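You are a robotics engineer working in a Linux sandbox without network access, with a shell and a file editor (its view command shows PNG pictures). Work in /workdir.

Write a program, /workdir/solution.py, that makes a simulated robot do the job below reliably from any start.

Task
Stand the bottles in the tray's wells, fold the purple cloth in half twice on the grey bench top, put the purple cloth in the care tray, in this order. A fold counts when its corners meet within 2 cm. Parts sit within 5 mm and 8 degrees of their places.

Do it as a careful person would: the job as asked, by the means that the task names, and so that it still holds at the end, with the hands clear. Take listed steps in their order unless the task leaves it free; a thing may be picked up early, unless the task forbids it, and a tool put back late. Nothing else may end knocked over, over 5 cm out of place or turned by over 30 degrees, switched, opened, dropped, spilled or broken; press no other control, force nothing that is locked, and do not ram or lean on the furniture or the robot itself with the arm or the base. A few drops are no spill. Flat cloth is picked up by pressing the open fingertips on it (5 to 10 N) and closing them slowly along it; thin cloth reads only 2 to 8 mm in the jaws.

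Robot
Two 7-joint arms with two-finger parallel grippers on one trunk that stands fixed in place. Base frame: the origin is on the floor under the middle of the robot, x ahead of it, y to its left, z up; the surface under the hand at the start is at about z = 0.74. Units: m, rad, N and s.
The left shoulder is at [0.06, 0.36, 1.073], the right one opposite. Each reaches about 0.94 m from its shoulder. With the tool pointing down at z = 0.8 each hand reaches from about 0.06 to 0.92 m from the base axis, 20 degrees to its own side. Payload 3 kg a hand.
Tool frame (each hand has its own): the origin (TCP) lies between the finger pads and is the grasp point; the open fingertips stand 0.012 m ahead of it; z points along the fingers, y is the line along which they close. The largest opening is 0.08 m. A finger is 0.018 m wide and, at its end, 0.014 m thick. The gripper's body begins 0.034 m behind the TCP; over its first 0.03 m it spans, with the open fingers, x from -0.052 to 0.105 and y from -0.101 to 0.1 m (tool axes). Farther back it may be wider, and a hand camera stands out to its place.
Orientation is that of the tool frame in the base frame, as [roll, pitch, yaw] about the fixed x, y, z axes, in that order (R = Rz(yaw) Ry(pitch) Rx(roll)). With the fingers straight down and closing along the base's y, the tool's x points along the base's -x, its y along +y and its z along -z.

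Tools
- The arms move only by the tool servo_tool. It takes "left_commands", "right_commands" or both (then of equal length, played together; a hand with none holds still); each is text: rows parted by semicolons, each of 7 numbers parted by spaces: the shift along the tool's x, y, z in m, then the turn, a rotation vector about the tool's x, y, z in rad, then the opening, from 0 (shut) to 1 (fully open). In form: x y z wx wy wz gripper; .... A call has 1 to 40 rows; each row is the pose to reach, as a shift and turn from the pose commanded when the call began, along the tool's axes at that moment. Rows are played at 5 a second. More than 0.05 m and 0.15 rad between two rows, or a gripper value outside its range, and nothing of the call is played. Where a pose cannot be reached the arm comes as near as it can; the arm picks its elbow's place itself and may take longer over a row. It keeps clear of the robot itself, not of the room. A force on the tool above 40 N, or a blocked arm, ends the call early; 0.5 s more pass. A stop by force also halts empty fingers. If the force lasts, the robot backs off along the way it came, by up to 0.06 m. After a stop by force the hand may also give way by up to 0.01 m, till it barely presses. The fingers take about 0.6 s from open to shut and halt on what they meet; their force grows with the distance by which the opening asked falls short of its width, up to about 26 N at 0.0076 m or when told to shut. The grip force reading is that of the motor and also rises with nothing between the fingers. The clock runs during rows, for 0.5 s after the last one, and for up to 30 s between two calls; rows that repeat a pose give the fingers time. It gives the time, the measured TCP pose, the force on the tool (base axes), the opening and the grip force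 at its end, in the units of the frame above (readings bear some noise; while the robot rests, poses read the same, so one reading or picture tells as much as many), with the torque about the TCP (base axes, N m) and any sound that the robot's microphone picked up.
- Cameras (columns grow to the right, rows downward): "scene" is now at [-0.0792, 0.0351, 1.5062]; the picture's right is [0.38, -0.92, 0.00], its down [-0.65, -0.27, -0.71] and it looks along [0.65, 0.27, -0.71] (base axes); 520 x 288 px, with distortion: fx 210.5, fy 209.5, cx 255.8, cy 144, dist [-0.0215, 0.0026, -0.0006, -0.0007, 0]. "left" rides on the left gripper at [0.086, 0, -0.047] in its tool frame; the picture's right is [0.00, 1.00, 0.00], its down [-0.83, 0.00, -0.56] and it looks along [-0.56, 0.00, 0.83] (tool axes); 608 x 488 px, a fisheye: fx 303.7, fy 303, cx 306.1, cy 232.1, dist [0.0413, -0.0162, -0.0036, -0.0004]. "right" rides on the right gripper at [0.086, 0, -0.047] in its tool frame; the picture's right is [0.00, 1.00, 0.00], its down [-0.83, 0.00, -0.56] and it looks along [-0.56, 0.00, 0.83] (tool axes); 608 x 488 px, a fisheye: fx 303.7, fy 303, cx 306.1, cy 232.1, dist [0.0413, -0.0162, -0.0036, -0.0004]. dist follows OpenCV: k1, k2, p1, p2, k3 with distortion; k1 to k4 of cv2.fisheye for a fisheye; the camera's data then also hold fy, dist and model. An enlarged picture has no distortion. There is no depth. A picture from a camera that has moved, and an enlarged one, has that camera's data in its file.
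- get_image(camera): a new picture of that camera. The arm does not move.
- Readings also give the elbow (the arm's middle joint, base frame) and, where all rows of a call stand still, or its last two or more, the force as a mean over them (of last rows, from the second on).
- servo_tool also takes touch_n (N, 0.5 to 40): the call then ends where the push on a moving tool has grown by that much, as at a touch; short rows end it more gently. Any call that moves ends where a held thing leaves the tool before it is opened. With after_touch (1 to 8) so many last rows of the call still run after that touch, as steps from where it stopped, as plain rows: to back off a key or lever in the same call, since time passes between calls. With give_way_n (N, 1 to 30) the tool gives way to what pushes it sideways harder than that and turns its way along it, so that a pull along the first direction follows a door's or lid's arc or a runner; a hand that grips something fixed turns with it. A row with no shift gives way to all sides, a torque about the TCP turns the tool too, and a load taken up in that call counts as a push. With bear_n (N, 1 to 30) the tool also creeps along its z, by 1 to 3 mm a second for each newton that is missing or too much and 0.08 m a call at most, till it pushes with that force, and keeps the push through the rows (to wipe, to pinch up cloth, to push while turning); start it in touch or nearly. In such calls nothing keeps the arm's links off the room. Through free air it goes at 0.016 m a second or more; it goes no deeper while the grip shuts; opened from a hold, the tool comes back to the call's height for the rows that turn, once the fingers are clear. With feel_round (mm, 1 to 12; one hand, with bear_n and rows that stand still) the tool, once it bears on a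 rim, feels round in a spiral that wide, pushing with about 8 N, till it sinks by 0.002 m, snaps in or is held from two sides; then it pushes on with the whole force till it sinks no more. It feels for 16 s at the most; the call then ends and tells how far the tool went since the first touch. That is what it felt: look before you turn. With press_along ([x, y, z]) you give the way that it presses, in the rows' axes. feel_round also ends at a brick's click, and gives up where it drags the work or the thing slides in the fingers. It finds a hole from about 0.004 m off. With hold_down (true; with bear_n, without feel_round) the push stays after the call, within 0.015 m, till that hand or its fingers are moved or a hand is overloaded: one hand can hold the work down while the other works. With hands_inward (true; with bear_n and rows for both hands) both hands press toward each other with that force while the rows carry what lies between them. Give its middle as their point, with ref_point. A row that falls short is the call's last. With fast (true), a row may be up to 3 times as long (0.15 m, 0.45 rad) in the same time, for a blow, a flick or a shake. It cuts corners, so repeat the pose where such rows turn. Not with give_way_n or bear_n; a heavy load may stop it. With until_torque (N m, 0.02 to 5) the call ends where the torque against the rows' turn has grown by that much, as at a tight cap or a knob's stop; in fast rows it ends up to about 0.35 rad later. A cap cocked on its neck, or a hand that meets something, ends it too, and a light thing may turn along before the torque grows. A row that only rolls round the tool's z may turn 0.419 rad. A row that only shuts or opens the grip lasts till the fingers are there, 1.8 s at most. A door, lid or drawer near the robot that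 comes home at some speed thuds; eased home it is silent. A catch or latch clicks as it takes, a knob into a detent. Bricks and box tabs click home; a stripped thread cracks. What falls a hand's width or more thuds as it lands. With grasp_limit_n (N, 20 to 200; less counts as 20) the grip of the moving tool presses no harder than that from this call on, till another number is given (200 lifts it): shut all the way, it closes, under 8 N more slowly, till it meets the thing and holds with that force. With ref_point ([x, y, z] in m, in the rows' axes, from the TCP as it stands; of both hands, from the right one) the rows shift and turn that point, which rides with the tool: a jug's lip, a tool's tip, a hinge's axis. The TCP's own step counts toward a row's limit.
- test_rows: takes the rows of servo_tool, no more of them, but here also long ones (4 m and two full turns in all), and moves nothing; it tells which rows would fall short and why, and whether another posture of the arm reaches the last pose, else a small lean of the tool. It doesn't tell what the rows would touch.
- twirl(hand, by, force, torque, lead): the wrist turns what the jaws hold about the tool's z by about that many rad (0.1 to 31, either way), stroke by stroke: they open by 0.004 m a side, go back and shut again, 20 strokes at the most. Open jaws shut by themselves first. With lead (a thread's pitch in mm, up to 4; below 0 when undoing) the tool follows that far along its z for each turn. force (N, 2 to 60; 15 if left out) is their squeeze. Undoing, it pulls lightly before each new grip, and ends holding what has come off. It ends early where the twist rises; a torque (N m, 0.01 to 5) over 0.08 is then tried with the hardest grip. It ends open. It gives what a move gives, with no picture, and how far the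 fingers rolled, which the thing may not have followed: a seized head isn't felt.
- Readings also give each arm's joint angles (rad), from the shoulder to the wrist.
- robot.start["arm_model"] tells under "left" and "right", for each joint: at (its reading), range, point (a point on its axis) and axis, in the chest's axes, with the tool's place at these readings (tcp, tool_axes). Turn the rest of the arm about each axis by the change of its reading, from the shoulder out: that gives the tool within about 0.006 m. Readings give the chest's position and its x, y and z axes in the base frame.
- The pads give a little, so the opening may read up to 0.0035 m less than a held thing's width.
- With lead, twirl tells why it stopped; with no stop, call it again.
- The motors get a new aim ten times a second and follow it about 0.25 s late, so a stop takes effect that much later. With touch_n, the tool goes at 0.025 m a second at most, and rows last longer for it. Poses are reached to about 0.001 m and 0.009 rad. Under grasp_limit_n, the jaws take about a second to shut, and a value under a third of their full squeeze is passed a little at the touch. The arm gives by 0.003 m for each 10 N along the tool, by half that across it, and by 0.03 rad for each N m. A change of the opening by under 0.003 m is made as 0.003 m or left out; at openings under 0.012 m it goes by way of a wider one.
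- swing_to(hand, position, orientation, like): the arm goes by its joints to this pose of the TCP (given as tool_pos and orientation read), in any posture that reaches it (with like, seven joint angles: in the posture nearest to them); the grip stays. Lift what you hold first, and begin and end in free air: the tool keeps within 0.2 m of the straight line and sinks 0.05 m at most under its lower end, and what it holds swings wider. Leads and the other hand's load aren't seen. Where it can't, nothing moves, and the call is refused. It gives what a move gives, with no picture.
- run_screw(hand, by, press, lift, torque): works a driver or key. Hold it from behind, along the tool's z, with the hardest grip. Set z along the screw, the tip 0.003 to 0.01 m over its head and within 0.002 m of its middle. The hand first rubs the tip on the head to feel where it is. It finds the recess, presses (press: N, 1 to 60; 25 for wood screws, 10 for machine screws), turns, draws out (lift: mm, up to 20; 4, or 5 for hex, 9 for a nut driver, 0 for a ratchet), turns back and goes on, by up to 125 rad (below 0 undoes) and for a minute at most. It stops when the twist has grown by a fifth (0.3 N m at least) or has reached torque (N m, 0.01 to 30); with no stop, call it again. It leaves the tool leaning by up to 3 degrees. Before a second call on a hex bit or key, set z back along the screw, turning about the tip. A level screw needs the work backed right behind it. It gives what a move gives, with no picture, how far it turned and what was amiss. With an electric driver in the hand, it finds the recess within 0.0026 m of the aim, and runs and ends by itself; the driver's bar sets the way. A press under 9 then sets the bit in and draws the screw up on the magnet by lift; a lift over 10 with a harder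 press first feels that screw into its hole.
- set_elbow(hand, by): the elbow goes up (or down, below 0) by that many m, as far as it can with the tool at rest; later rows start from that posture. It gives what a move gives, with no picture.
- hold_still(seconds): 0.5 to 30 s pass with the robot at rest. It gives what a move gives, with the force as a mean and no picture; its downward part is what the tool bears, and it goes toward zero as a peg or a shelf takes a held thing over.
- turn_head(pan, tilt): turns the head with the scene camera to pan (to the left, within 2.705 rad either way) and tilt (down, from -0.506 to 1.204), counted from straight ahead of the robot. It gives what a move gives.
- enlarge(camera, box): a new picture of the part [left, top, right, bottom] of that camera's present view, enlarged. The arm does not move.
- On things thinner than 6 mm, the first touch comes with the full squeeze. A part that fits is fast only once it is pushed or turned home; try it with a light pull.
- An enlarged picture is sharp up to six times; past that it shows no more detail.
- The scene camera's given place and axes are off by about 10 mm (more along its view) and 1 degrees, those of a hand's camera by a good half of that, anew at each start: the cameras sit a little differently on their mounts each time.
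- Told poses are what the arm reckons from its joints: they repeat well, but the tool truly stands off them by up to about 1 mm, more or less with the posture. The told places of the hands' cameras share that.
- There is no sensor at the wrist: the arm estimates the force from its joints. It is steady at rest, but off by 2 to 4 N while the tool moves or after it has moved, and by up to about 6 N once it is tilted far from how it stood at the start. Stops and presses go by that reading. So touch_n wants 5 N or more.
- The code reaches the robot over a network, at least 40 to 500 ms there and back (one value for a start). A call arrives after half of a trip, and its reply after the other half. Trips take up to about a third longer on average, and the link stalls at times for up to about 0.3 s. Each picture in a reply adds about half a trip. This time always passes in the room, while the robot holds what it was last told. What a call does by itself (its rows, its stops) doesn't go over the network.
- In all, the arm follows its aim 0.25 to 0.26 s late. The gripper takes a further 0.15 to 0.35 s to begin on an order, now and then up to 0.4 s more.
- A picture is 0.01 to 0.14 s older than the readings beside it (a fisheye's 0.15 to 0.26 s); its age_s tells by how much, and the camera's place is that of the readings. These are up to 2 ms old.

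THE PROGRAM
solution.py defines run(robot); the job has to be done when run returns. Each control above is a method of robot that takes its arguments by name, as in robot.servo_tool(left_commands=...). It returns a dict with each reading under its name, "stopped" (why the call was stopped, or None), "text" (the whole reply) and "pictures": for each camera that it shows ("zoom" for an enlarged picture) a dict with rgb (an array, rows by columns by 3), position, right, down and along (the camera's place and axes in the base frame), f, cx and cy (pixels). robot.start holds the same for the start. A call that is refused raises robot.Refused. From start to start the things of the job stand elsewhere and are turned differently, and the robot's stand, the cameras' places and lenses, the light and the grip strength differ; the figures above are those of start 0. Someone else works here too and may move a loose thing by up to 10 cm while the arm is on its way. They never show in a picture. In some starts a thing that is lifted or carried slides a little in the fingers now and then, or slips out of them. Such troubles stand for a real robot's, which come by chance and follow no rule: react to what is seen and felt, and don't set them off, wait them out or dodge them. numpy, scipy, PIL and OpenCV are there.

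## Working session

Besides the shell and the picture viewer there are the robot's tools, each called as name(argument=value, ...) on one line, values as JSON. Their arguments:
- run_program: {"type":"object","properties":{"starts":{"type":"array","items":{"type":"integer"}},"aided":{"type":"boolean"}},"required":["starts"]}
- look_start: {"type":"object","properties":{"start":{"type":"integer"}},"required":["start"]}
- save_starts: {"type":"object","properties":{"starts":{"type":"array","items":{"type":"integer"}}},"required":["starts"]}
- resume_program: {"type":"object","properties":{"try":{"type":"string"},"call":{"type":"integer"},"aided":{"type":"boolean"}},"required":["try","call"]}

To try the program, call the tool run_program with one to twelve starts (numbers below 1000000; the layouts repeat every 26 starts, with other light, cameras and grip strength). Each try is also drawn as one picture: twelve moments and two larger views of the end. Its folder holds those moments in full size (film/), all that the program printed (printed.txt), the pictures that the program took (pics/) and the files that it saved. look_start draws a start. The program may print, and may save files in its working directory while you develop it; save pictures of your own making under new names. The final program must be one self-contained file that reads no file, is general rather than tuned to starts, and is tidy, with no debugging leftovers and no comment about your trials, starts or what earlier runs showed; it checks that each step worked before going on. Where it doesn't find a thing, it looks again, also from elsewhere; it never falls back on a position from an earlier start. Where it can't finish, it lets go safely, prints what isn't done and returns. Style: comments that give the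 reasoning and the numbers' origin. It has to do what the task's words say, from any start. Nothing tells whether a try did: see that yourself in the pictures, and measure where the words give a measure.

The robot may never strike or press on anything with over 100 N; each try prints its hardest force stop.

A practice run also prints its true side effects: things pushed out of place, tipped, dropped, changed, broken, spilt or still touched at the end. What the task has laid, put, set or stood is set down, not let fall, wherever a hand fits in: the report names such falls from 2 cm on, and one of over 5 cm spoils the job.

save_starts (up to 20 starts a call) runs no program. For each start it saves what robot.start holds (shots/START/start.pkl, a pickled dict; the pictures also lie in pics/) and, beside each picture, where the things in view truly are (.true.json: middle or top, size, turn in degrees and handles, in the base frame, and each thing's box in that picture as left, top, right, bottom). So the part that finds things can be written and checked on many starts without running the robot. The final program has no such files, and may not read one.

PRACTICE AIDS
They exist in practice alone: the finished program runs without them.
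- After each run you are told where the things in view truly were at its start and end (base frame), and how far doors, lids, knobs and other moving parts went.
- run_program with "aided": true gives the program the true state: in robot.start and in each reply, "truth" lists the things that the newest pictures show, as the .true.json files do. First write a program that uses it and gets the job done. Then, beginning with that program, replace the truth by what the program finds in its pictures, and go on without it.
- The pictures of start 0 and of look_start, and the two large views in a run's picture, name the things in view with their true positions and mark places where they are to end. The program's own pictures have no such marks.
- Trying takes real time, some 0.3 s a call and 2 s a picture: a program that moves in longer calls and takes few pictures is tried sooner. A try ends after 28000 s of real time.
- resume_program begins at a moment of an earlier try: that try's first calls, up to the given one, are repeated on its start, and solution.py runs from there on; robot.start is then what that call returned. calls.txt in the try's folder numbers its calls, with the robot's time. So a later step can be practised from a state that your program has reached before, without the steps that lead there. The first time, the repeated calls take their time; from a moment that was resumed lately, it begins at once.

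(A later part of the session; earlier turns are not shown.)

```bash
cd /workdir && wc -l src/*.py solution.py && cat src/p0_core.py
```

```text
   472 src/p0_core.py
   344 src/p1_things.py
   234 src/p2_bench.py
   301 src/p3_bottles.py
   123 src/p4_outline.py
   213 src/p5_handling.py
   327 src/p6_folding.py
    59 src/p9_main.py
  2073 solution.py
  4146 total
"""Stand three bottles in the tray's wells, fold the cloth twice, lay it in the tray.

All lengths are in metres and all places in the base frame. A hand's pose is the array
[x, y, z, yaw, lean, roll]; with the three angles at zero the fingers point straight down
and the camera sits on the side of the robot.
"""
from collections import namedtuple
from contextlib import suppress
from itertools import permutations, product

import cv2
import numpy as np
from scipy import ndimage
from scipy.optimize import least_squares
from scipy.spatial.transform import Rotation

HANDS = ("left", "right")
SIDE = {"left": 1.0, "right": -1.0}
OTHER = {"left": "right", "right": "left"}
UP = np.array([0.0, 0.0, 1.0])

# From the robot's description.
BENCH_Z = 0.74
SHOULDER = {hand: np.array([0.06, 0.36 * SIDE[hand], 1.073]) for hand in HANDS}
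FINGERTIP = 0.012                       # the tips stand this far ahead of the TCP
FULL_OPENING = 0.08
CAMERA_AT = np.array([0.086, 0.0, -0.047])
CAMERA_TILT = 0.597                     # a hand's camera looks this far across its fingers
ROW_SHIFT, ROW_TURN = 0.048, 0.14       # just under what one row may do

# At this height the fingertips pass over the tallest bottle with 5 cm to spare.
CRUISE_Z = 0.92

# Where an idle hand waits: over everything on the bench, and out of the other hand's reach.
PARK = {hand: np.array([0.40, 0.58 * SIDE[hand], 1.10, 0, 0, 0]) for hand in HANDS}

# Postures, alike for both arms. With the elbow on top, all joints are far from their stops as
# long as the fingers point down. Tilted near the robot they would line up with the forearm,
# where the wrist has to spin round; by the arm model, an elbow well out keeps 0.4 rad from that.
ELBOW_UP = [0.0, -0.4, 0.0, 2.4, 0.0, 1.1, 0.0]
ELBOW_OUT = [-1.1, 0.85, 1.5, 2.6, -1.1, 0.8, -0.3]


class Setback(Exception):
    """A step did not work out; the caller looks again and has another go."""


# ------------------------------------------------------------------------------ geometry

def unit(v):
    v = np.asarray(v, float)
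    return v / (np.linalg.norm(v, axis=-1, keepdims=True) + 1e-12)


def length(v):
    return np.linalg.norm(v, axis=-1)


def heading(angle):
    return np.stack([np.cos(angle), np.sin(angle)], -1)


def bearing(v):
    return np.arctan2(v[..., 1], v[..., 0])


def wrap(angle, period=2 * np.pi):
    return (angle + period / 2) % period - period / 2


def across(v):
    """A level vector turned a quarter to the left."""
    return np.stack([-v[..., 1], v[..., 0]], -1)


def square_to(axis):
    """Two directions that are square to an axis and to each other."""
    return np.linalg.svd(axis[None])[2][1:]


def at_height(xy, z):
    xy = np.asarray(xy, float)[..., :2]
    return np.concatenate([xy, np.broadcast_to(z, xy.shape[:-1])[..., None]], -1)


def ranked(choices):
    """The things of some (merit, thing) pairs, the best first."""
    return [thing for _, thing in sorted(choices, key=lambda choice: -choice[0])]


def pose_at(xy, z, yaw=0.0, lean=0.0):
    return np.array([xy[0], xy[1], z, yaw, lean, 0.0])


def shifted(pose, by):
    return pose + np.r_[by, np.zeros(6 - len(by))]


def raised(pose, z):
    return shifted(pose, [0, 0, z - pose[2]])


def backed_off(pose, by):
    return shifted(pose, -by * tool_axes(pose)[:, 2])


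def tool_axes(pose):
    """The tool's axes as columns. A positive lean points the fingers away from the camera."""
    turn = Rotation.from_euler("ZYX", [pose[3], -pose[4], pose[5]])
    return turn.as_matrix() * [-1, 1, -1]


def reach_left(hand, pose, strain=0.0):
    """How much reach the arm has to spare at this pose; below zero it is out of reach.

    From the arm model: the last joint's axis is met 0.207 behind the TCP, the wrist lies
    0.088 beside that and can get 0.719 from the shoulder, of which 0.70 is used, or by some
    strain more. The last joint turns 2.08 rad inward and 3.65 outward; the elbow's swing
    takes up some 0.4.
    """
    along = tool_axes(pose)[:, 2]
    out = pose[:3] - 0.207 * along - SHOULDER[hand]
    wrist = out - 0.088 * unit(out - (out @ along) * along)
    inward = SIDE[hand] * (pose[3] - bearing(out))
    return min(0.70 + strain - length(wrist), 0.2 * (1.65 - inward), 0.2 * (inward + 3.3))


def pose_to_view(point, distance, yaw, lean):
    """The pose whose camera has a point in the clear part of its view, above the fingers."""
    pose = pose_at([0, 0], 0, yaw, lean)
    axes = tool_axes(pose)
    sight = axes @ [-np.sin(CAMERA_TILT - 0.2), 0, np.cos(CAMERA_TILT - 0.2)]
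    return shifted(pose, point - distance * sight - axes @ CAMERA_AT)


class Grid:
    """A level raster of the base frame: rows run along x, columns along y."""

    def __init__(self, low, high, cell):
        self.low, self.cell = np.array(low, float), cell
        self.xy = np.stack(np.meshgrid(*(np.arange(a, b, cell) for a, b in zip(low, high)),
                                       indexing="ij"), -1)

    def place(self, index):
        return self.low + np.asarray(index) * self.cell

    def read(self, values, xy):
        index = np.moveaxis((np.asarray(xy) - self.low) / self.cell, -1, 0)
        flat = ndimage.map_coordinates(values.astype(np.float32), index.reshape(2, -1), order=1)
        return flat.reshape(index.shape[1:])


# All of the bench that a hand can get to.
WORKSPACE = Grid((0.24, -0.50), (1.02, 0.86), 0.004)


# ------------------------------------------------------------------------------ pictures

class Picture:
    """A picture with its lens, and with the camera's pose as corrected for its mount."""

    def __init__(self, data, camera, mount, grey):
        self.data, self.camera, self.grey = data, camera, grey
        self.layers = {}
        self.posts = []             # top and radius of upright things that hide what is behind them
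        told = np.stack([data["right"], data["down"], data["along"]], 1)
        self.position = data["position"] + told @ mount[:3]
        self.axes = told @ Rotation.from_rotvec(mount[3:]).as_matrix()
        self.size = np.array(data["rgb"].shape[1::-1])

    def remounted(self, mount):
        twin = Picture(self.data, self.camera, mount, self.grey)
        twin.layers = self.layers
        return twin

    def project(self, points):
        x, y, z = np.moveaxis((points - self.position) @ self.axes, -1, 0)
        lens, k = self.data, self.data.get("dist")
        if lens.get("model") == "fisheye":
            r = np.hypot(x, y) + 1e-12
            t = np.arctan2(r, z)
            scale = t * (1 + k[0] * t**2 + k[1] * t**4 + k[2] * t**6 + k[3] * t**8) / r
        else:
            z = np.maximum(z, 1e-3)
            r2 = np.minimum((x * x + y * y) / z**2, 4.0)
            scale = (1 + k[0] * r2 + k[1] * r2**2) / z if k is not None else 1 / z
        return np.stack([lens["cx"] + lens["f"] * scale * x,
                         lens["cy"] + lens.get("fy", lens["f"]) * scale * y], -1)

    def sees(self, points):
        """Whether points fall in the frame, clear of the hand's fingers, the dark rim and posts."""
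        pixels = self.project(points)
        inside = ((pixels > 2) & (pixels < self.size - 3)).all(-1)
        if self.camera in HANDS:
            x, y, z = np.moveaxis(unit((points - self.position) @ self.axes), -1, 0)
            inside &= (y < 0.24) & (z > 0.50)
        for top, radius in self.posts:
            # How near the line of sight comes to the post's axis, once it is below its top.
            ray, to_top = points - self.position, top - self.position
            nearest = np.clip(ray[..., :2] @ to_top[:2] / length(ray[..., :2])**2,
                              np.clip(to_top[2] / ray[..., 2], 0, 1), 1)
            inside &= length(nearest[..., None] * ray[..., :2] - to_top[:2]) > radius
        return inside

    def pixel_size(self, point):
        return length(point - self.position) / self.data["f"]

    def layer(self, name):
        """One measure of colour for every pixel, with the bench top as neutral and as 1."""
        if not self.layers:
            smooth = cv2.GaussianBlur(self.data["rgb"].astype(np.float32), (0, 0), 0.8)
            r, g, b = np.moveaxis((smooth + 4) / self.grey.astype(np.float32), -1, 0)
            red, blue = np.log(r / g), np.log(b / g)
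            light = (r + g + b) / 3
            self.layers.update(red=red, blue=blue, light=light, dark=-light, unblue=-b,
                               warm=red - blue, tint=np.hypot(red, blue))
        return self.layers[name]

    def read(self, name, pixels):
        return ndimage.map_coordinates(self.layer(name), [pixels[..., 1], pixels[..., 0]],
                                       order=1, mode="nearest")


def bench_grey(data):
    """The bench top's colour to this camera: the median of the neutral pixels that fall on it."""
    plain = Picture(data, None, np.zeros(6), None)
    points = at_height(Grid((0.45, -0.45), (0.90, 0.50), 0.01).xy, BENCH_Z)
    u, v = plain.project(points)[plain.sees(points)].astype(int).T
    colours = data["rgb"][v, u] + 4.0
    tint = np.ptp(np.log(colours), axis=1)
    return np.median(colours[tint <= np.percentile(tint, 60)], axis=0)


def ramp(value, low, high):
    """0 at low, 1 at high and straight between them: a soft threshold."""
    return np.clip((value - low) / (high - low), 0, 1)


# A stretch of a model's outline: its points, a step outward from each of them, and the layer
# that falls off in that direction.
Edge = namedtuple("Edge", "points outward layer")


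def trace(picture, edge, reach):
    """Where, within reach of a modelled edge, the picture has it: pixels, normals, found."""
    pixels = picture.project(edge.points)
    normals = across(unit(np.gradient(pixels, axis=0)))
    outward = picture.project(edge.points + 0.002 * edge.outward) - pixels
    normals *= np.sign((outward * normals).sum(1))[:, None]
    span = max(2.5, reach / picture.pixel_size(edge.points.mean(0)))
    steps = np.arange(-span, span, 0.2)
    values = picture.read(edge.layer, pixels[:, None] + steps[:, None] * normals[:, None])
    fall = -ndimage.gaussian_filter1d(values, 4, axis=1, order=1, mode="nearest") / 0.2
    best = fall.argmax(1)
    # Grain gives slopes of about 0.01 a pixel; a real edge is several times steeper.
    found = (fall.max(1) > 0.03) & (best > 2) & (best < len(steps) - 3) & picture.sees(edge.points)
    return pixels + steps[best, None] * normals, normals, found


def fit_edges(model, guess, spread, reaches):
    """Fit a model's numbers to the edges in pictures, searching ever more narrowly.

    model(numbers) gives (picture, edge) pairs; spread says how far each number may plausibly
    lie from its guess. Returns the numbers and the share of the visible outline that lies
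    within 0.7 mm of an edge, which tells a true fit from a false one.
    """
    guess = np.array(guess, float)
    numbers = guess
    for reach in reaches:
        traced = [trace(picture, edge, reach) for picture, edge in model(numbers)]

        def misfit(trial):
            rows = [((picture.project(edge.points) - pixels) * normals).sum(1)[found]
                    * picture.pixel_size(edge.points[0])
                    for (picture, edge), (pixels, normals, found) in zip(model(trial), traced)]
            return np.concatenate(rows + [0.0003 * (trial - guess) / spread])

        result = least_squares(misfit, numbers, loss="cauchy", f_scale=reach / 5,
                               x_scale=spread, max_nfev=15, gtol=None)
        numbers = result.x
    visible = sum(picture.sees(edge.points).sum() for picture, edge in model(numbers))
    return numbers, (np.abs(result.fun[:-len(guess)]) < 0.0007).sum() / max(visible, 20)


# ------------------------------------------------------------------------------ the robot

class Rig:
    """The robot's controls in terms of absolute poses and corrected pictures."""

    def __init__(self, robot):
        self.robot = robot
        self.readings = robot.start
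        self.aim = {hand: np.zeros(6) for hand in HANDS}
        self.aim = {hand: self.pose(hand) for hand in HANDS}
        self.opening = {hand: FULL_OPENING if self.width(hand) > 0.03 else 0.0 for hand in HANDS}
        self.mount = {camera: np.zeros(6) for camera in (*HANDS, "scene")}
        self.lens, self.grey = {}, {}

    def pose(self, hand):
        axes = Rotation.from_euler("xyz", self.readings[hand + "_orientation"]).as_matrix()
        yaw, pitch, roll = Rotation.from_matrix(axes * [-1, 1, -1]).as_euler("ZYX")
        if abs(pitch) > 1.3:
            # With the fingers level, yaw and roll are one and the same turn.
            yaw, roll = bearing(axes[:, 1]) - np.pi / 2, 0.0
            pitch = -np.arctan2(axes[:2, 2] @ heading(yaw), -axes[2, 2])
        yaw = self.aim[hand][3] + wrap(yaw - self.aim[hand][3])
        return np.r_[self.readings[hand + "_tool_pos"], yaw, -pitch, roll]

    def width(self, hand):
        return self.readings[hand + "_width"]

    def rows(self, hand, track):
        start, axes = self.aim[hand], tool_axes(self.aim[hand])
        rows = [[*(pose[:3] - start[:3]) @ axes,
                 *Rotation.from_matrix(axes.T @ tool_axes(pose)).as_rotvec(),
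                 opening / FULL_OPENING] for pose, opening in track]
        return "; ".join(" ".join(f"{value:.5f}" for value in row) for row in rows)

    def play(self, tracks, **options):
        """Play a list of (pose, opening) for each hand. Returns why it stopped, or None."""
        for first in range(0, len(next(iter(tracks.values()))), 40):
            part = {hand: track[first:first + 40] for hand, track in tracks.items()}
            self.readings = self.robot.servo_tool(
                **{hand + "_commands": self.rows(hand, track) for hand, track in part.items()},
                **options)
            stopped, short = self.readings["stopped"], False
            for hand, track in part.items():
                self.aim[hand], self.opening[hand] = track[-1]
                measured = self.pose(hand)
                off = measured - self.aim[hand]
                short |= length(off[:3]) > 0.01 or length(off[3:]) > 0.04
                # Rows count from the commanded pose, which a stop or a press leaves elsewhere.
                if length(off[3:]) > 0.016 or "measured one" in (stopped or ""):
                    self.aim[hand] = measured
                elif length(off[:3]) > 0.003 or stopped or "bear_n" in options:
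                    self.aim[hand] = np.r_[measured[:3], self.aim[hand][3:]]
            if stopped or short:
                break
        return stopped

    def legs(self, routes, speed, turn=ROW_TURN):
        """Rows along each hand's poses in turn, with the hands in step and every leg eased."""
        tracks = {hand: [] for hand in routes}
        at = dict(self.aim)
        for goals in zip(*routes.values()):
            ways = {hand: goal - at[hand] for hand, goal in zip(routes, goals)}
            rows = max(max(length(way[:3]) / min(speed / 5, ROW_SHIFT), length(way[3:]) / turn)
                       for way in ways.values())
            count = int(np.ceil(1.3 * rows + 1e-9))
            for u in np.arange(1, count + 1) / count:
                eased = u - 0.25 * np.sin(2 * np.pi * u) / (2 * np.pi)
                for hand, way in ways.items():
                    tracks[hand].append((at[hand] + eased * way, self.opening[hand]))
            at.update(zip(routes, goals))
        return tracks

    def move_hands(self, routes, speed=0.24):
        """Take hands through free air, and make sure that they got there."""
        # The last row is repeated: a hand's picture is a quarter of a second old.
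        tracks = {hand: track + track[-1:] for hand, track in self.legs(routes, speed).items()}
        for _ in range(3):
            stopped = self.play(tracks)
            if stopped:
                raise Setback(stopped)
            misses = np.max([[length((self.pose(hand) - pose) * [1, 1, 1, 0.1, 0.1, 0.1])
                              for pose, _ in track] for hand, track in tracks.items()], axis=0)
            if misses[-1] < 0.008:
                return
            self.raise_elbows(*HANDS)
            rest = {hand: [pose for pose, _ in track[misses.argmin():]] for hand, track in tracks.items()}
            tracks = self.legs(rest, 2 * speed)
        raise Setback("a hand fell short of its pose")

    def can_follow(self, hand, poses):
        """Whether the arm, from the posture it is in, would get through all of these poses."""
        track, at = [], self.aim[hand]
        for pose in poses:
            count = int(max(length((pose - at)[:3]) / 0.2, length((pose - at)[3:]) / 0.5)) + 1
            track += [(at + (pose - at) * (i + 1) / count, 0.0) for i in range(count)]
            at = pose
        reply = self.robot.test_rows(**{hand + "_commands": self.rows(hand, track[:40])})
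        return "fall short" not in reply["text"]

    def move(self, hand, *poses, speed=0.24):
        self.move_hands({hand: poses}, speed)

    def way_to(self, hand, pose):
        """Poses that rise to a safe height, cross over and come down on a pose."""
        return [raised(p, max(p[2], CRUISE_Z)) for p in (self.aim[hand], pose)] + [pose]

    def travel(self, hand, pose):
        self.move(hand, *self.way_to(hand, pose))

    def settle(self, hand, pose):
        """Come onto a pose more closely than one move does, by making up what is missing."""
        for _ in range(3):
            off = pose - self.pose(hand)
            if length(off[:2]) < 0.0004 and length(off[3:]) < 0.006:
                break
            self.move(hand, self.aim[hand] + off, speed=0.08)

    def touch_down(self, hand, z, force=6.0):
        """Go straight down to z at the most. Returns whether something was met."""
        tracks = self.legs({hand: [raised(self.aim[hand], z)]}, speed=0.05)
        return bool(self.play(tracks, touch_n=force))

    def grip(self, openings):
        self.play({hand: [(self.aim[hand], opening)] * 2 for hand, opening in openings.items()})

    def park(self, *hands):
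        routes = {hand: [raised(self.aim[hand], max(self.aim[hand][2], 1.0)), PARK[hand]]
                  for hand in hands if length(self.aim[hand] - PARK[hand]) > 0.01}
        if routes:
            self.move_hands(routes)
        self.unwind(*hands)

    def swing(self, hand, pose, posture):
        """Go to a pose in a chosen posture. Only for an empty hand, high up and far from the other."""
        self.readings = self.robot.swing_to(
            hand=hand, position=pose[:3].tolist(), like=posture,
            orientation=Rotation.from_matrix(tool_axes(pose)).as_euler("xyz").tolist())
        self.aim[hand] = pose
        if self.readings["stopped"]:
            self.aim[hand] = self.pose(hand)
            raise Setback(self.readings["stopped"])

    def unwind(self, *hands):
        """Swing back an arm whose shoulder has turned over, or whose elbow is far out."""
        for hand in hands:
            joints = self.readings[hand + "_joint angles"]
            if abs(joints[0]) > 1.7 or abs(joints[2]) > 0.8:
                # If that is refused the arm works on as it is, with less to spare.
                with suppress(self.robot.Refused):
                    self.swing(hand, self.aim[hand], ELBOW_UP)

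    def raise_elbows(self, *hands):
        """Put elbows back on top. They wander as the hands move, till the arms meet each other."""
        for hand in hands:
            # The third joint is at zero when the elbow is straight over the line to the hand.
            if abs(self.readings[hand + "_joint angles"][2]) > 0.45:
                self.readings = self.robot.set_elbow(hand=hand, by=0.3)

    def look(self, camera):
        data = self.robot.get_image(camera=camera)["pictures"][camera]
        self.lens[camera] = data
        if camera not in self.grey:
            self.grey[camera] = bench_grey(data)
        return Picture(data, camera, self.mount[camera], self.grey[camera])

    def look_closely(self, hand, points):
        """An enlarged picture from a hand's camera that takes in the given points."""
        if hand not in self.lens:
            self.look(hand)
        pose = self.pose(hand)
        axes = tool_axes(pose)
        sin, cos = np.sin(CAMERA_TILT), np.cos(CAMERA_TILT)
        now = dict(self.lens[hand], position=pose[:3] + axes @ CAMERA_AT, right=axes[:, 1],
                   down=axes @ [-cos, 0, -sin], along=axes @ [-sin, 0, cos])
        whole = Picture(now, hand, self.mount[hand], None)
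        pixels = whole.project(np.reshape(points, (-1, 3)))
        low = np.clip(pixels.min(0), 0, whole.size - 60)
        high = np.clip(pixels.max(0), low + 60, whole.size)
        reply = self.robot.enlarge(camera=hand, box=[int(v) for v in (*low, *high)])
        return Picture(reply["pictures"]["zoom"], hand, self.mount[hand], self.grey[hand])


def cube(middle, half):
    """The corners of a box, to say what a picture should take in."""
    signs = np.array([[x, y, z] for x in (-1, 1) for y in (-1, 1) for z in (-1, 1)])
    return middle + signs * half
```

```bash
cd /workdir && cat src/p1_things.py src/p2_bench.py
```

```text
# ------------------------------------------------------------------------------ the tray

# Measured in rectified close-ups. In the tray's own frame x runs along the row of wells,
# from the widest to the narrowest, and y from the compartment to the wells.
TRAY_HALF = np.array([0.110, 0.138])
TRAY_RIM_Z = BENCH_Z + 0.030
TRAY_FLOOR_Z = BENCH_Z + 0.005
COMPARTMENT = np.array([0.0, -0.028])   # its middle; inside it is 0.21 square
WELL_PLAY = 0.0015                      # each well's radius exceeds its bottle's by this


class Bottle(namedtuple("Bottle", "name radius height hue well")):
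    """A kind of bottle. The hue is the bearing of its colour in the (red, blue) layers."""

    CAP_RADIUS, CAP_HEIGHT = 0.010, 0.016
    LABEL_FROM = 0.0305

    @property
    def label_to(self):
        """Where the label's white ends; its top seventh is a dark band."""
        return self.LABEL_FROM + 0.86 * (self.height - 0.035 - self.LABEL_FROM)

    @property
    def shoulder(self):
        return self.height - 0.032

    @property
    def grip_height(self):
        """With the TCP here the pads cover the cap and the tips stay off the shoulder."""
        return self.height - 0.007


# Tallest first, so that the hand's body passes over those that still stand about.
BOTTLES = (Bottle("polish bottle", 0.0200, 0.110, np.radians(-56), (-0.068, 0.110)),
           Bottle("cleaner bottle", 0.0165, 0.098, np.radians(-143), (0.004, 0.110)),
           Bottle("oil bottle", 0.0130, 0.086, np.radians(-81), (0.072, 0.110)))


def on_tray(tray, xy):
    """Places of the tray's frame in the base frame; a tray is [x, y, yaw]."""
    xy = np.asarray(xy, float)
    return tray[:2] + xy[..., :1] * heading(tray[2]) + xy[..., 1:] * across(heading(tray[2]))


def past_tray(tray, xy, middle=(0, 0), half=TRAY_HALF):
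    """How far places lie beyond the tray, or a rectangle on it; below zero they are inside."""
    axes = np.stack([heading(tray[2]), across(heading(tray[2]))], 1)
    return (np.abs((xy - on_tray(tray, middle)) @ axes) - half).max(-1)


def past_compartment(tray, xy):
    return past_tray(tray, xy, COMPARTMENT, 0.105)


def ground(tray, xy):
    """The height of what a thing would rest on at these places."""
    return np.select([past_compartment(tray, xy) < 0, past_tray(tray, xy) < 0],
                     [TRAY_FLOOR_Z, TRAY_RIM_Z], BENCH_Z)


def well_floor(tray, bottle):
    return at_height(on_tray(tray, bottle.well), TRAY_FLOOR_Z)


def tray_edges(tray, picture, layer="unblue", wells=True):
    """The tray's outline as the picture should show it, and the far rims of its wells."""
    edges = []
    for out in np.array([[1, 0], [-1, 0], [0, 1], [0, -1]]):
        local = (out + np.linspace(-0.92, 0.92, 24)[:, None] * across(out)) * TRAY_HALF
        normal = on_tray(tray, out) - tray[:2]
        # A side that faces the camera shows its foot, any other its rim. The compartment's
        # walls are rounded off at both, by about a millimetre.
        rounded = local[:, 1] < 0.082
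        if (picture.position[:2] - on_tray(tray, out * TRAY_HALF)) @ normal > 0:
            z, inset = BENCH_Z, 0.0005 + 0.0008 * rounded
        else:
            z, inset = TRAY_RIM_Z - 0.0015 * rounded, 0.0002 + 0 * rounded
        edges.append(Edge(at_height(on_tray(tray, local - inset[:, None] * out), z),
                          at_height(normal, 0), layer))
    for bottle in BOTTLES if wells else ():
        middle = on_tray(tray, bottle.well)
        ring = heading(bearing(middle - picture.position[:2]) + np.linspace(-1.2, 1.2, 14))
        edges.append(Edge(at_height(middle + (bottle.radius + WELL_PLAY) * ring, TRAY_RIM_Z),
                          at_height(-ring, 0), "light"))
    return edges


def tray_box(tray):
    corners = on_tray(tray, cube(np.zeros(3), 1)[:, :2] * (TRAY_HALF + 0.03))
    return at_height(corners, np.tile([BENCH_Z, TRAY_RIM_Z], 4))


def spot_tray(pictures):
    """The tray's rough place: a rectangle of its size with wood inside and none around it."""
    points = at_height(WORKSPACE.xy, TRAY_RIM_Z - 0.01)
    votes, views = 0, 0
    for picture in pictures:
        pixels, seen = picture.project(points), picture.sees(points)
        # The wood's red reads 0.22 to 0.35, that of the brown floor 0.13 at the most.
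        wood = (ramp(picture.read("red", pixels), 0.12, 0.22)
                * ramp(picture.read("blue", pixels), -0.05, -0.20))
        votes, views = votes + seen * (2 * wood - 1), views + seen
    votes = (votes / np.maximum(views, 1)).astype(np.float32)
    offsets = Grid((-0.22, -0.22), (0.222, 0.222), WORKSPACE.cell).xy
    best = (0.0, None)
    for yaw in np.arange(0, np.pi, np.radians(3)):
        beyond = past_tray(np.array([0, 0, yaw]), offsets)
        inside, around = beyond < 0, (beyond >= 0) & (beyond < 0.025)
        template = (inside / inside.sum() - around / around.sum()).astype(np.float32) / 2
        score = cv2.filter2D(votes, -1, template, borderType=cv2.BORDER_CONSTANT)
        if score.max() > best[0]:
            peak = np.unravel_index(score.argmax(), score.shape)
            best = (score.max(), np.r_[WORKSPACE.place(peak), yaw])
    return best[1] if best[0] > 0.4 else None


def facing_wells(tray, picture):
    """The outline fits both ways round; take the way in which the wells' dark mouths fit too."""
    def contrast(trial):
        ring = heading(np.linspace(0, 2 * np.pi, 24, endpoint=False))
        total = 0.0
        for bottle in BOTTLES:
            inner, outer = (np.log(picture.read("light", picture.project(at_height(
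                on_tray(trial, bottle.well) + (bottle.radius + margin) * ring, TRAY_RIM_Z))))
                for margin in (-0.003, 0.005))
            total += np.abs(outer - inner).mean()
        return total
    return max((tray, tray + [0, 0, np.pi]), key=contrast)


def fit_tray(tray, picture, rough=False):
    """The tray's exact place from a close or a rough one, and how well it fits there."""
    spread = [0.02, 0.02, 0.1]
    # A bottle may stand in any of the wells, or be held over it.
    picture.posts = [(at_height(on_tray(tray, bottle.well), TRAY_FLOOR_Z + bottle.height + 0.05),
                      bottle.radius + 0.005) for bottle in BOTTLES]
    if rough:
        tray, _ = fit_edges(lambda t: [(picture, e) for e in tray_edges(t, picture, "warm", False)],
                            tray, spread, (0.012, 0.005))
    return fit_edges(lambda t: [(picture, e) for e in tray_edges(t, picture)],
                     tray, spread, (0.003, 0.0015))


def fit_mounts(tray, pictures):
    """The tray's place together with how both hands' cameras truly sit on their mounts.

    The tray keeps still while the cameras turn and shift, so only the true mounts make its
    outline fit in all pictures at once.
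    """
    def model(numbers, **how):
        mounts = dict(zip(HANDS, numbers[3:].reshape(2, 6)))
        true = [picture.remounted(mounts[picture.camera]) for picture in pictures]
        return [(p, edge) for p in true for edge in tray_edges(numbers[:3], p, **how)]

    spread = np.r_[0.02, 0.02, 0.1, np.tile([0.005] * 3 + [0.01] * 3, 2)]
    numbers, _ = fit_edges(lambda n: model(n, layer="warm", wells=False),
                           np.r_[tray, np.zeros(12)], spread, (0.018, 0.007))
    first = pictures[0].remounted(numbers[3:9])
    numbers[:3] = facing_wells(numbers[:3], first)
    numbers, share = fit_edges(model, numbers, spread, (0.003, 0.0015))
    return numbers[:3], dict(zip(HANDS, numbers[3:].reshape(2, 6))), share


# ------------------------------------------------------------------------------ the bottles

def bottle_likeness(picture, bottle, feet, axis, sunk=False):
    """From 0 to 1: coloured body, pale label, coloured shoulder and black cap, each in place."""
    sight = picture.position - feet
    facing = unit(sight - (sight * axis).sum(-1, keepdims=True) * axis)

    def part(radius, height):
        pixels = picture.project(feet + radius * facing + height * axis)
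        return [picture.read(name, pixels) for name in ("red", "blue", "light")]

    def coloured(red, blue, tint, tolerance):
        off_hue = np.abs(wrap(np.arctan2(blue, red) - bottle.hue))
        return (ramp(np.hypot(red, blue), tint / 2, tint)
                * ramp(off_hue, tolerance + 0.15, tolerance))

    # The shoulder faces the light and shows the full colour; sheen dulls the body's.
    shoulder = coloured(*part((bottle.radius + 0.008) / 2, bottle.shoulder + 0.005)[:2], 0.9, 0.15)
    body = coloured(*part(bottle.radius, bottle.LABEL_FROM / 2)[:2], 0.35, 0.45)
    red, blue, light = part(bottle.radius, (bottle.LABEL_FROM + bottle.label_to) / 2)
    label = ramp(np.hypot(red, blue), 0.4, 0.2) * ramp(light, 0.4, 0.6)
    red, blue, light = part(0.003, bottle.height - 0.004)
    cap = ramp(np.hypot(red, blue), 0.25, 0.12) * ramp(light, 0.7, 0.45)
    seen = picture.sees(feet) & picture.sees(feet + bottle.height * axis)
    # In a well the body is hidden, and a neighbour may hide the label.
    return seen * cap * shoulder * (1.0 if sunk else (0.3 + 0.7 * body) * (0.2 + 0.8 * label))


def stands_in_well(pictures, tray, bottle):
    feet = well_floor(tray, bottle) + at_height(Grid([-0.002] * 2, [0.003] * 2, 0.002).xy, 0)
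    return max(bottle_likeness(picture, bottle, feet, UP, sunk=True).max() for picture in pictures) > 0.6


def spot_bottle(pictures, tray, bottle):
    """The rough foot and axis of a bottle that stands or lies anywhere, or None."""
    middles = at_height(WORKSPACE.xy, ground(tray, WORKSPACE.xy) + bottle.radius)
    # To save time, a lying bottle is sought only about cells of a strong, warm or green colour.
    near = ndimage.binary_dilation(np.any([
        picture.sees(middles) & (picture.read("blue", picture.project(middles)) < -0.35)
        & (picture.read("tint", picture.project(middles)) > 0.7) for picture in pictures], 0),
        iterations=3)
    poses = [(np.ones_like(near), -bottle.radius * UP, UP)]
    poses += [(near, -bottle.shoulder * axis, axis)
              for axis in at_height(heading(np.arange(0, 2 * np.pi, 0.16)), 0)]
    best = (0.0, None)
    for cells, to_foot, axis in poses:
        scores = np.zeros((len(pictures), *cells.shape), np.float32)
        scores[:, cells] = [bottle_likeness(picture, bottle, middles[cells] + to_foot, axis)
                            for picture in pictures]
        # The cameras' errors part the pictures' peaks by a cell or two, so each is widened.
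        scores = ndimage.gaussian_filter(ndimage.maximum_filter(scores, (1, 3, 3)), (0, 1, 1))
        total = (scores**2).sum(0)
        peak = np.unravel_index(total.argmax(), total.shape)
        # Leads, wood and print score up to 0.35, a bottle seen from the side close to 1.
        if scores.max(0)[peak] > 0.45 and total[peak] > best[0]:
            best = (total[peak], (middles[peak] + to_foot, axis))
    return best[1]


def bottle_edges(picture, bottle, foot, axis, held=False):
    """A bottle's outline and the label's two rims. In the hand, the fingers hide the cap."""
    sight = picture.position - foot
    sight = sight - (sight @ axis) * axis
    facing, distance = unit(sight), length(sight)
    sideways = np.cross(axis, facing)

    def around(angles):
        return np.cos(angles)[:, None] * facing + np.sin(angles)[:, None] * sideways

    def arc(radius, height, outward, layer, behind=0.0):
        ring = around(behind + np.linspace(-1.1, 1.1, 16))
        return Edge(foot + radius * ring + height * axis, outward * axis, layer)

    def flanks(radius, low, high, layer):
        tangent = np.arccos(min(radius / distance, 1.0))
        heights = np.linspace(low, high, 10)[:, None]
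        return [Edge(foot + radius * out + heights * axis, out, layer)
                for out in around(np.array([-tangent, tangent]))]

    edges = [arc(bottle.radius, bottle.LABEL_FROM, 1, "unblue"),
             arc(bottle.radius, bottle.label_to, 1, "light")]
    if held:
        return edges + flanks(bottle.radius, bottle.LABEL_FROM + 0.001, bottle.label_to, "light")
    top = bottle.height
    far_rim = (picture.position - foot) @ axis > top
    return (edges + [arc(bottle.CAP_RADIUS - 0.0003, top, 1, "dark", np.pi * far_rim)]
            + flanks(bottle.radius, 0.004, bottle.LABEL_FROM - 0.002, "unblue")
            + flanks(bottle.CAP_RADIUS, top - 0.012, top - 0.002, "dark"))


def fit_bottle(picture, bottle, xy, floor):
    """A standing bottle's exact place, and how well it fits there."""
    def model(place):
        foot = at_height(place, floor)
        return [(picture, edge) for edge in bottle_edges(picture, bottle, foot, UP)]
    return fit_edges(model, xy, [0.02, 0.02], (0.007, 0.003, 0.0015))


def fit_tilted_bottle(pictures, bottle, foot, axis, held):
    """A bottle's foot and axis in any pose. In the hand, the grip has fixed most of that."""
    pivot, shift, tilt, reaches = ((bottle.grip_height, 0.002, 0.02, (0.006, 0.003, 0.0012)) if held else
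                                   (bottle.height / 2, 0.01, 0.2, (0.012, 0.006, 0.003, 0.0015)))
    sideways = square_to(axis)

    def posed(numbers):
        tilted = unit(axis + numbers[3:] @ sideways)
        return foot + numbers[:3] + pivot * (axis - tilted), tilted

    def model(numbers):
        return [(picture, edge) for picture in pictures
                for edge in bottle_edges(picture, bottle, *posed(numbers), held)]

    numbers, share = fit_edges(model, np.zeros(5), [shift] * 3 + [tilt] * 2, reaches)
    return *posed(numbers), share


def best_fit(pictures, bottle, guesses, held=False):
    """The best fit from several guesses. One that has the bottle sunk in the bench counts less."""
    def merit(fit):
        foot, axis, share = fit
        return share - 20 * max(BENCH_Z - foot[2] + bottle.radius * length(axis[:2]), 0)
    return max((fit_tilted_bottle(pictures, bottle, *guess, held) for guess in guesses), key=merit)


def locate_bottle(pictures, bottle, near):
    """The foot, axis and fit of a bottle in any pose, with its shoulder within 3 cm of a place."""
    steps = np.arange(-0.03, 0.031, 0.005)
    shoulders = near + np.array(list(product(steps, repeat=3)))
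    guesses = []
    for tilt in np.arange(0, 2.0, 0.26):
        for turn in np.linspace(0, 2 * np.pi, int(24 * np.sin(tilt)) + 1, endpoint=False):
            axis = at_height(np.sin(tilt) * heading(turn), np.cos(tilt))
            feet = shoulders - bottle.shoulder * axis
            weights = sum(bottle_likeness(picture, bottle, feet, axis) for picture in pictures)**6
            guesses.append((weights.sum(), (feet[weights >= 0.7 * weights.max()].mean(0), axis)))
    foot, axis, _ = best_fit(pictures, bottle, ranked(guesses)[:12])
    # The label looks much the same end for end, and dark wood may pass for a cap.
    other_end = foot + (bottle.LABEL_FROM + bottle.label_to) * axis
    return best_fit(pictures, bottle, [(foot, axis), (other_end, -axis)])


# ------------------------------------------------------------------------------ the bench

def purple(picture, pixels):
    """From 0 to 1. The cloth's blue reads 0.3 to 0.7; blue leads and print lack its red."""
    return (ramp(picture.read("blue", pixels), 0.08, 0.24)
            * ramp(picture.read("red", pixels), -0.08, 0.0))


def largest_patch(mask):
    labels, count = ndimage.label(mask)
    return labels == 1 + np.bincount(labels.ravel())[1:].argmax() if count else mask


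def cloth_cells(pictures):
    """The cells of the workspace that most pictures show purple."""
    points = at_height(WORKSPACE.xy, BENCH_Z + 0.01)
    votes = sum(picture.sees(points) * (purple(picture, picture.project(points)) - 0.45)
                for picture in pictures)
    return largest_patch(ndimage.binary_opening(votes > 0, iterations=2))


def bare_cells(pictures):
    """The cells of the workspace that are bare bench top, or lie under the cloth.

    Bare top is neutral in colour and smooth; shadows are too soft to count as edges. A cell
    is bare if any picture shows it so, since tall things hide other cells in each. The
    floor is cut off by the bench's edge, so only the largest patch is kept.
    """
    points = at_height(WORKSPACE.xy, BENCH_Z)
    bare = False
    for picture in pictures:
        pixels = picture.project(points)
        light = picture.read("light", pixels)
        slope = ndimage.gaussian_gradient_magnitude(np.log(light), 0.7)
        rough = (picture.read("tint", pixels) > 0.16) | (slope > 0.05) | (light < 0.5)
        cloth = ndimage.binary_dilation(purple(picture, pixels) > 0.5, iterations=5)
        bare = bare | (picture.sees(points) & (cloth | ~ndimage.binary_dilation(rough)))
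    return largest_patch(bare)


# ------------------------------------------------------------------------------ looking round

# Places and yaws from which the two cameras see all of the workspace, each set from another
# side. From each they look twice, with these leans: near, and far.
OVERVIEWS = ({"left": ([0.38, 0.36], -0.2), "right": ([0.38, -0.16], 0.2)},
             {"left": ([0.60, 0.34], -1.2), "right": ([0.55, -0.22], 1.0)},
             {"left": ([0.55, 0.20], 0.4), "right": ([0.55, -0.30], 0.0)})
OVERVIEW_LEANS = (0.42, 0.0)


def within_reach(hand, pose):
    """The pose, drawn toward the shoulder as far as it takes."""
    inward = unit(SHOULDER[hand][:2] - pose[:2])
    for _ in range(40):
        if reach_left(hand, pose) > 0:
            break
        pose = shifted(pose, 0.01 * inward)
    return pose


def hand_clearance(pose, opening, points):
    """The gap between a hand and the nearest of some points.

    The hand is three boxes in the tool's axes: fingers, body with camera, and wrist.
    """
    spread = opening / 2 + 0.028
    boxes = np.array([[[-0.012, -spread, -0.034], [0.012, spread, FINGERTIP]],
                      [[-0.052, -0.101, -0.120], [0.105, 0.101, -0.034]],
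                      [[-0.070, -0.070, -0.300], [0.070, 0.070, -0.120]]])
    local = ((points - pose[:3]) @ tool_axes(pose))[:, None]
    outside = np.maximum(boxes[:, 0] - local, local - boxes[:, 1])
    gaps = np.where(outside.max(-1) > 0, length(np.maximum(outside, 0)), outside.max(-1))
    return gaps.min(initial=1.0)


class Bench:
    """What was last seen on the bench, and the ways of looking at it anew."""

    def __init__(self, rig):
        self.rig = rig
        self.tray = None
        self.bottles = {}           # the foot and axis of each, wherever it is
        self.seated = set()         # those that were felt, or seen from close by, in their wells
        self.cloth = self.bare = None
        self.edge = self.lane = None    # x of the front edge; y of the clear strip to fold on

    def overview(self, turn=0):
        rig, pictures = self.rig, []
        for lean in OVERVIEW_LEANS:
            rig.move_hands({hand: [raised(rig.aim[hand], max(rig.aim[hand][2], 1.0)),
                                   pose_at(xy, 1.13, yaw, lean)]
                            for hand, (xy, yaw) in OVERVIEWS[turn].items()})
            pictures += [rig.look(hand) for hand in HANDS]
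        rig.unwind(*HANDS)
        self.cloth, self.bare = cloth_cells(pictures), bare_cells(pictures)
        return pictures

    def search(self, spot):
        """Look over the bench, from further sides if need be, till spot(pictures) finds a thing."""
        pictures = []
        for turn in range(len(OVERVIEWS)):
            pictures += self.overview(turn)
            found = spot(pictures)
            if found is not None:
                return found
        return None

    def go_over(self, tray):
        view = pose_to_view(at_height(tray, TRAY_RIM_Z), 0.35, 0.0, -0.35)
        self.rig.travel("left", within_reach("left", view))

    def over_tray(self):
        """Find the tray anywhere on the bench, and look straight down on it."""
        def spot(pictures):
            tray = spot_tray(pictures)
            if tray is None:
                return None
            self.go_over(tray)
            return spot_tray([self.rig.look("left")])

        tray = self.search(spot)
        if tray is None:
            raise Setback("the tray is nowhere to be seen")
        return tray

    def calibrate(self):
        """Find the tray, and use it to learn how the hands' cameras sit on their mounts."""
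        rig = self.rig
        tray = self.over_tray()
        pictures = [rig.look_closely("left", tray_box(tray))]
        # Turning the hand shows a camera's offset, shifting it sideways shows its twist.
        views = {"left": [(0.9, 0, 0), (0, 0.15, 0.15), (-1.5, -0.1, 0), (0, 0.1, -0.2)],
                 "right": [(0.2, 0.1, -0.3), (0.5, 0.2, -0.1), (1.9, 0.2, 0)]}
        for hand, other in (HANDS, HANDS[::-1]):
            rig.park(other)
            for yaw, lean, aside in views[hand]:
                pose = pose_to_view(at_height(tray, TRAY_RIM_Z) + [0, aside, 0], 0.35, yaw, lean)
                rig.move(hand, within_reach(hand, pose))
                pictures.append(rig.look_closely(hand, tray_box(tray)))
        tray, mounts, share = fit_mounts(tray, pictures)
        if share < 0.55:
            raise Setback("the tray did not look the same from all sides")
        self.tray = tray
        rig.mount.update(mounts)

    def survey(self):
        self.calibrate()
        self.find_edge()
        return True

    def find_tray(self):
        """Look down on the tray, after a search if it has gone, and fit its place anew."""
        self.go_over(self.tray)
        rough = spot_tray([self.rig.look("left")])
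        if rough is None or length(rough[:2] - self.tray[:2]) > 0.05:
            rough = self.over_tray()
        rough[2] = self.tray[2] + wrap(rough[2] - self.tray[2], np.pi)
        picture = self.rig.look_closely("left", tray_box(rough))
        fits = [fit_tray(rough, picture, rough=True)]
        if length(rough[:2] - self.tray[:2]) < 0.012:
            fits.append(fit_tray(self.tray, picture))
        tray, share = max(fits, key=lambda fit: fit[1])
        if share < 0.4:
            raise Setback("the tray can't be made out")
        self.tray = tray

    def find_bottles(self):
        """Look where each bottle is.

        From afar, one in its well and one on the tray's top beside it can look the same. So
        this is no proof that one is seated, but it does tell if one has been taken away.
        """
        def place_of(pictures, bottle):
            in_well = well_floor(self.tray, bottle), UP
            looks_seated = stands_in_well(pictures, self.tray, bottle)
            if looks_seated and bottle in self.seated:
                return in_well
            place = spot_bottle(pictures, self.tray, bottle)
            if place is None:
                return in_well if looks_seated else None
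            if length((place[0] - in_well[0])[:2]) > 0.04:
                self.seated.discard(bottle)
            return in_well if bottle in self.seated else place

        def spot(pictures):
            tray = spot_tray(pictures)
            if tray is None or length(tray[:2] - self.tray[:2]) > 0.015:
                self.find_tray()
            places = {bottle: place_of(pictures, bottle) for bottle in BOTTLES}
            return places if all(places.values()) else None

        places = self.search(spot)
        if places is None:
            self.find_tray()
            raise Setback("a bottle is nowhere to be seen")
        self.bottles = places

    def inspect_bottle(self, bottle):
        """The true foot and axis of a bottle that has fallen or is on the tray, from two sides."""
        rig = self.rig
        foot, axis = self.bottles[bottle]
        hand = "left" if foot[1] > 0 else "right"
        rig.park(OTHER[hand])
        middle, pictures = foot + bottle.height / 2 * axis, []
        for turn in (-0.7, 0.7):
            pose = pose_to_view(middle, 0.26, bearing(middle - SHOULDER[hand]) + turn, 0.1)
            rig.move(hand, within_reach(hand, raised(pose, max(pose[2], CRUISE_Z))))
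            pictures.append(rig.look_closely(hand, cube(middle, 0.08)))
        foot, axis, share = best_fit(pictures, bottle, [
            (foot, axis), (well_floor(self.tray, bottle), UP),
            locate_bottle(pictures, bottle, foot + bottle.shoulder * axis)[:2]])
        # Against the tray's dark wood, as little as 0.3 of a bottle's outline shows.
        if share < 0.25:
            raise Setback(f"the {bottle.name} can't be made out")
        return foot, axis

    def find_cloth(self):
        def spot(pictures):
            cells = WORKSPACE.xy[cloth_cells(pictures)]
            # Even as a tight heap it covers more than a square of 7 cm.
            return cells.mean(0) if len(cells) * WORKSPACE.cell**2 > 0.07**2 else None

        place = self.search(spot)
        if place is None:
            raise Setback("the cloth is nowhere to be seen")
        return place

    def find_edge(self):
        """Find the bench's front edge, which the robot stands square to."""
        rig = self.rig
        self.overview()
        x, y = WORKSPACE.xy[:, 0, 0], WORKSPACE.xy[0, :, 1]
        rough = np.median(x[self.bare[:, np.abs(y) < 0.2].argmax(0)]) - WORKSPACE.cell
        rig.move_hands({"left": [pose_to_view(np.array([rough + 0.10, 0.05, BENCH_Z]), 0.36, 0.0, -0.4)],
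                        "right": [PARK["right"]]})
        picture = rig.look_closely("left", cube(np.array([rough, 0.03, BENCH_Z]), [0.04, 0.2, 0]))
        along = np.linspace(-0.15, 0.2, 60)
        (edge,), share = fit_edges(
            lambda edge: [(picture, Edge(at_height(np.c_[0 * along + edge, along], BENCH_Z),
                                         np.array([-1.0, 0, 0]), "light"))],
            [rough], [0.02], (0.02, 0.005, 0.002))
        if share < 0.4:
            raise Setback("the bench's front edge can't be made out")
        self.edge = edge

    def choose_lane(self):
        """Choose where along the front edge to fold, as near to the robot's middle as may be."""
        x, y = WORKSPACE.xy[:, 0, 0], WORKSPACE.xy[0, :, 1]
        # The flat cloth needs bare top, and the hands beside it need room for their cameras.
        free = self.bare[(x > self.edge + 0.02) & (x < self.edge + 0.33)].mean(0) > 0.96
        spare = ndimage.distance_transform_edt(free) * WORKSPACE.cell - CLOTH_SIDE / 2
        obstacles = self.obstacles(heap=None)
        for i in np.flatnonzero(spare > -0.05):
            spare[i] = min(spare[i], *(
                hand_clearance(pose, 0.04, obstacles) + 0.01 for by in (0.0, 0.15, 0.3)
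                for pose in hand_poses(stance([self.edge + by, y[i]], LOW_Z, WIDEST)).values()))
        self.lane = y[(np.minimum(spare, 0.05) - 0.05 * np.abs(y)).argmax()]

    def obstacles(self, but=None, heap=0.06):
        """Points on the tops of what stands about. The cloth's heap is 5 to 7 cm high at its peak."""
        tray = Grid(-TRAY_HALF, TRAY_HALF + 0.001, 0.011).xy.reshape(-1, 2)
        solid = np.abs(tray - COMPARTMENT).max(1) > 0.10
        points = [at_height(on_tray(self.tray, tray[solid]), TRAY_RIM_Z)]
        if heap:
            points.append(at_height(WORKSPACE.xy[::2, ::2][self.cloth[::2, ::2]], BENCH_Z + heap))
        for bottle, (foot, axis) in self.bottles.items():
            if bottle != but:
                ring = heading(np.arange(8) * np.pi / 4) @ square_to(axis)
                points += [foot + bottle.height * axis + bottle.CAP_RADIUS * ring]
                points += [foot + share * bottle.shoulder * axis + bottle.radius * ring
                           for share in np.linspace(0, 1, 5)]
        return np.concatenate(points)
```

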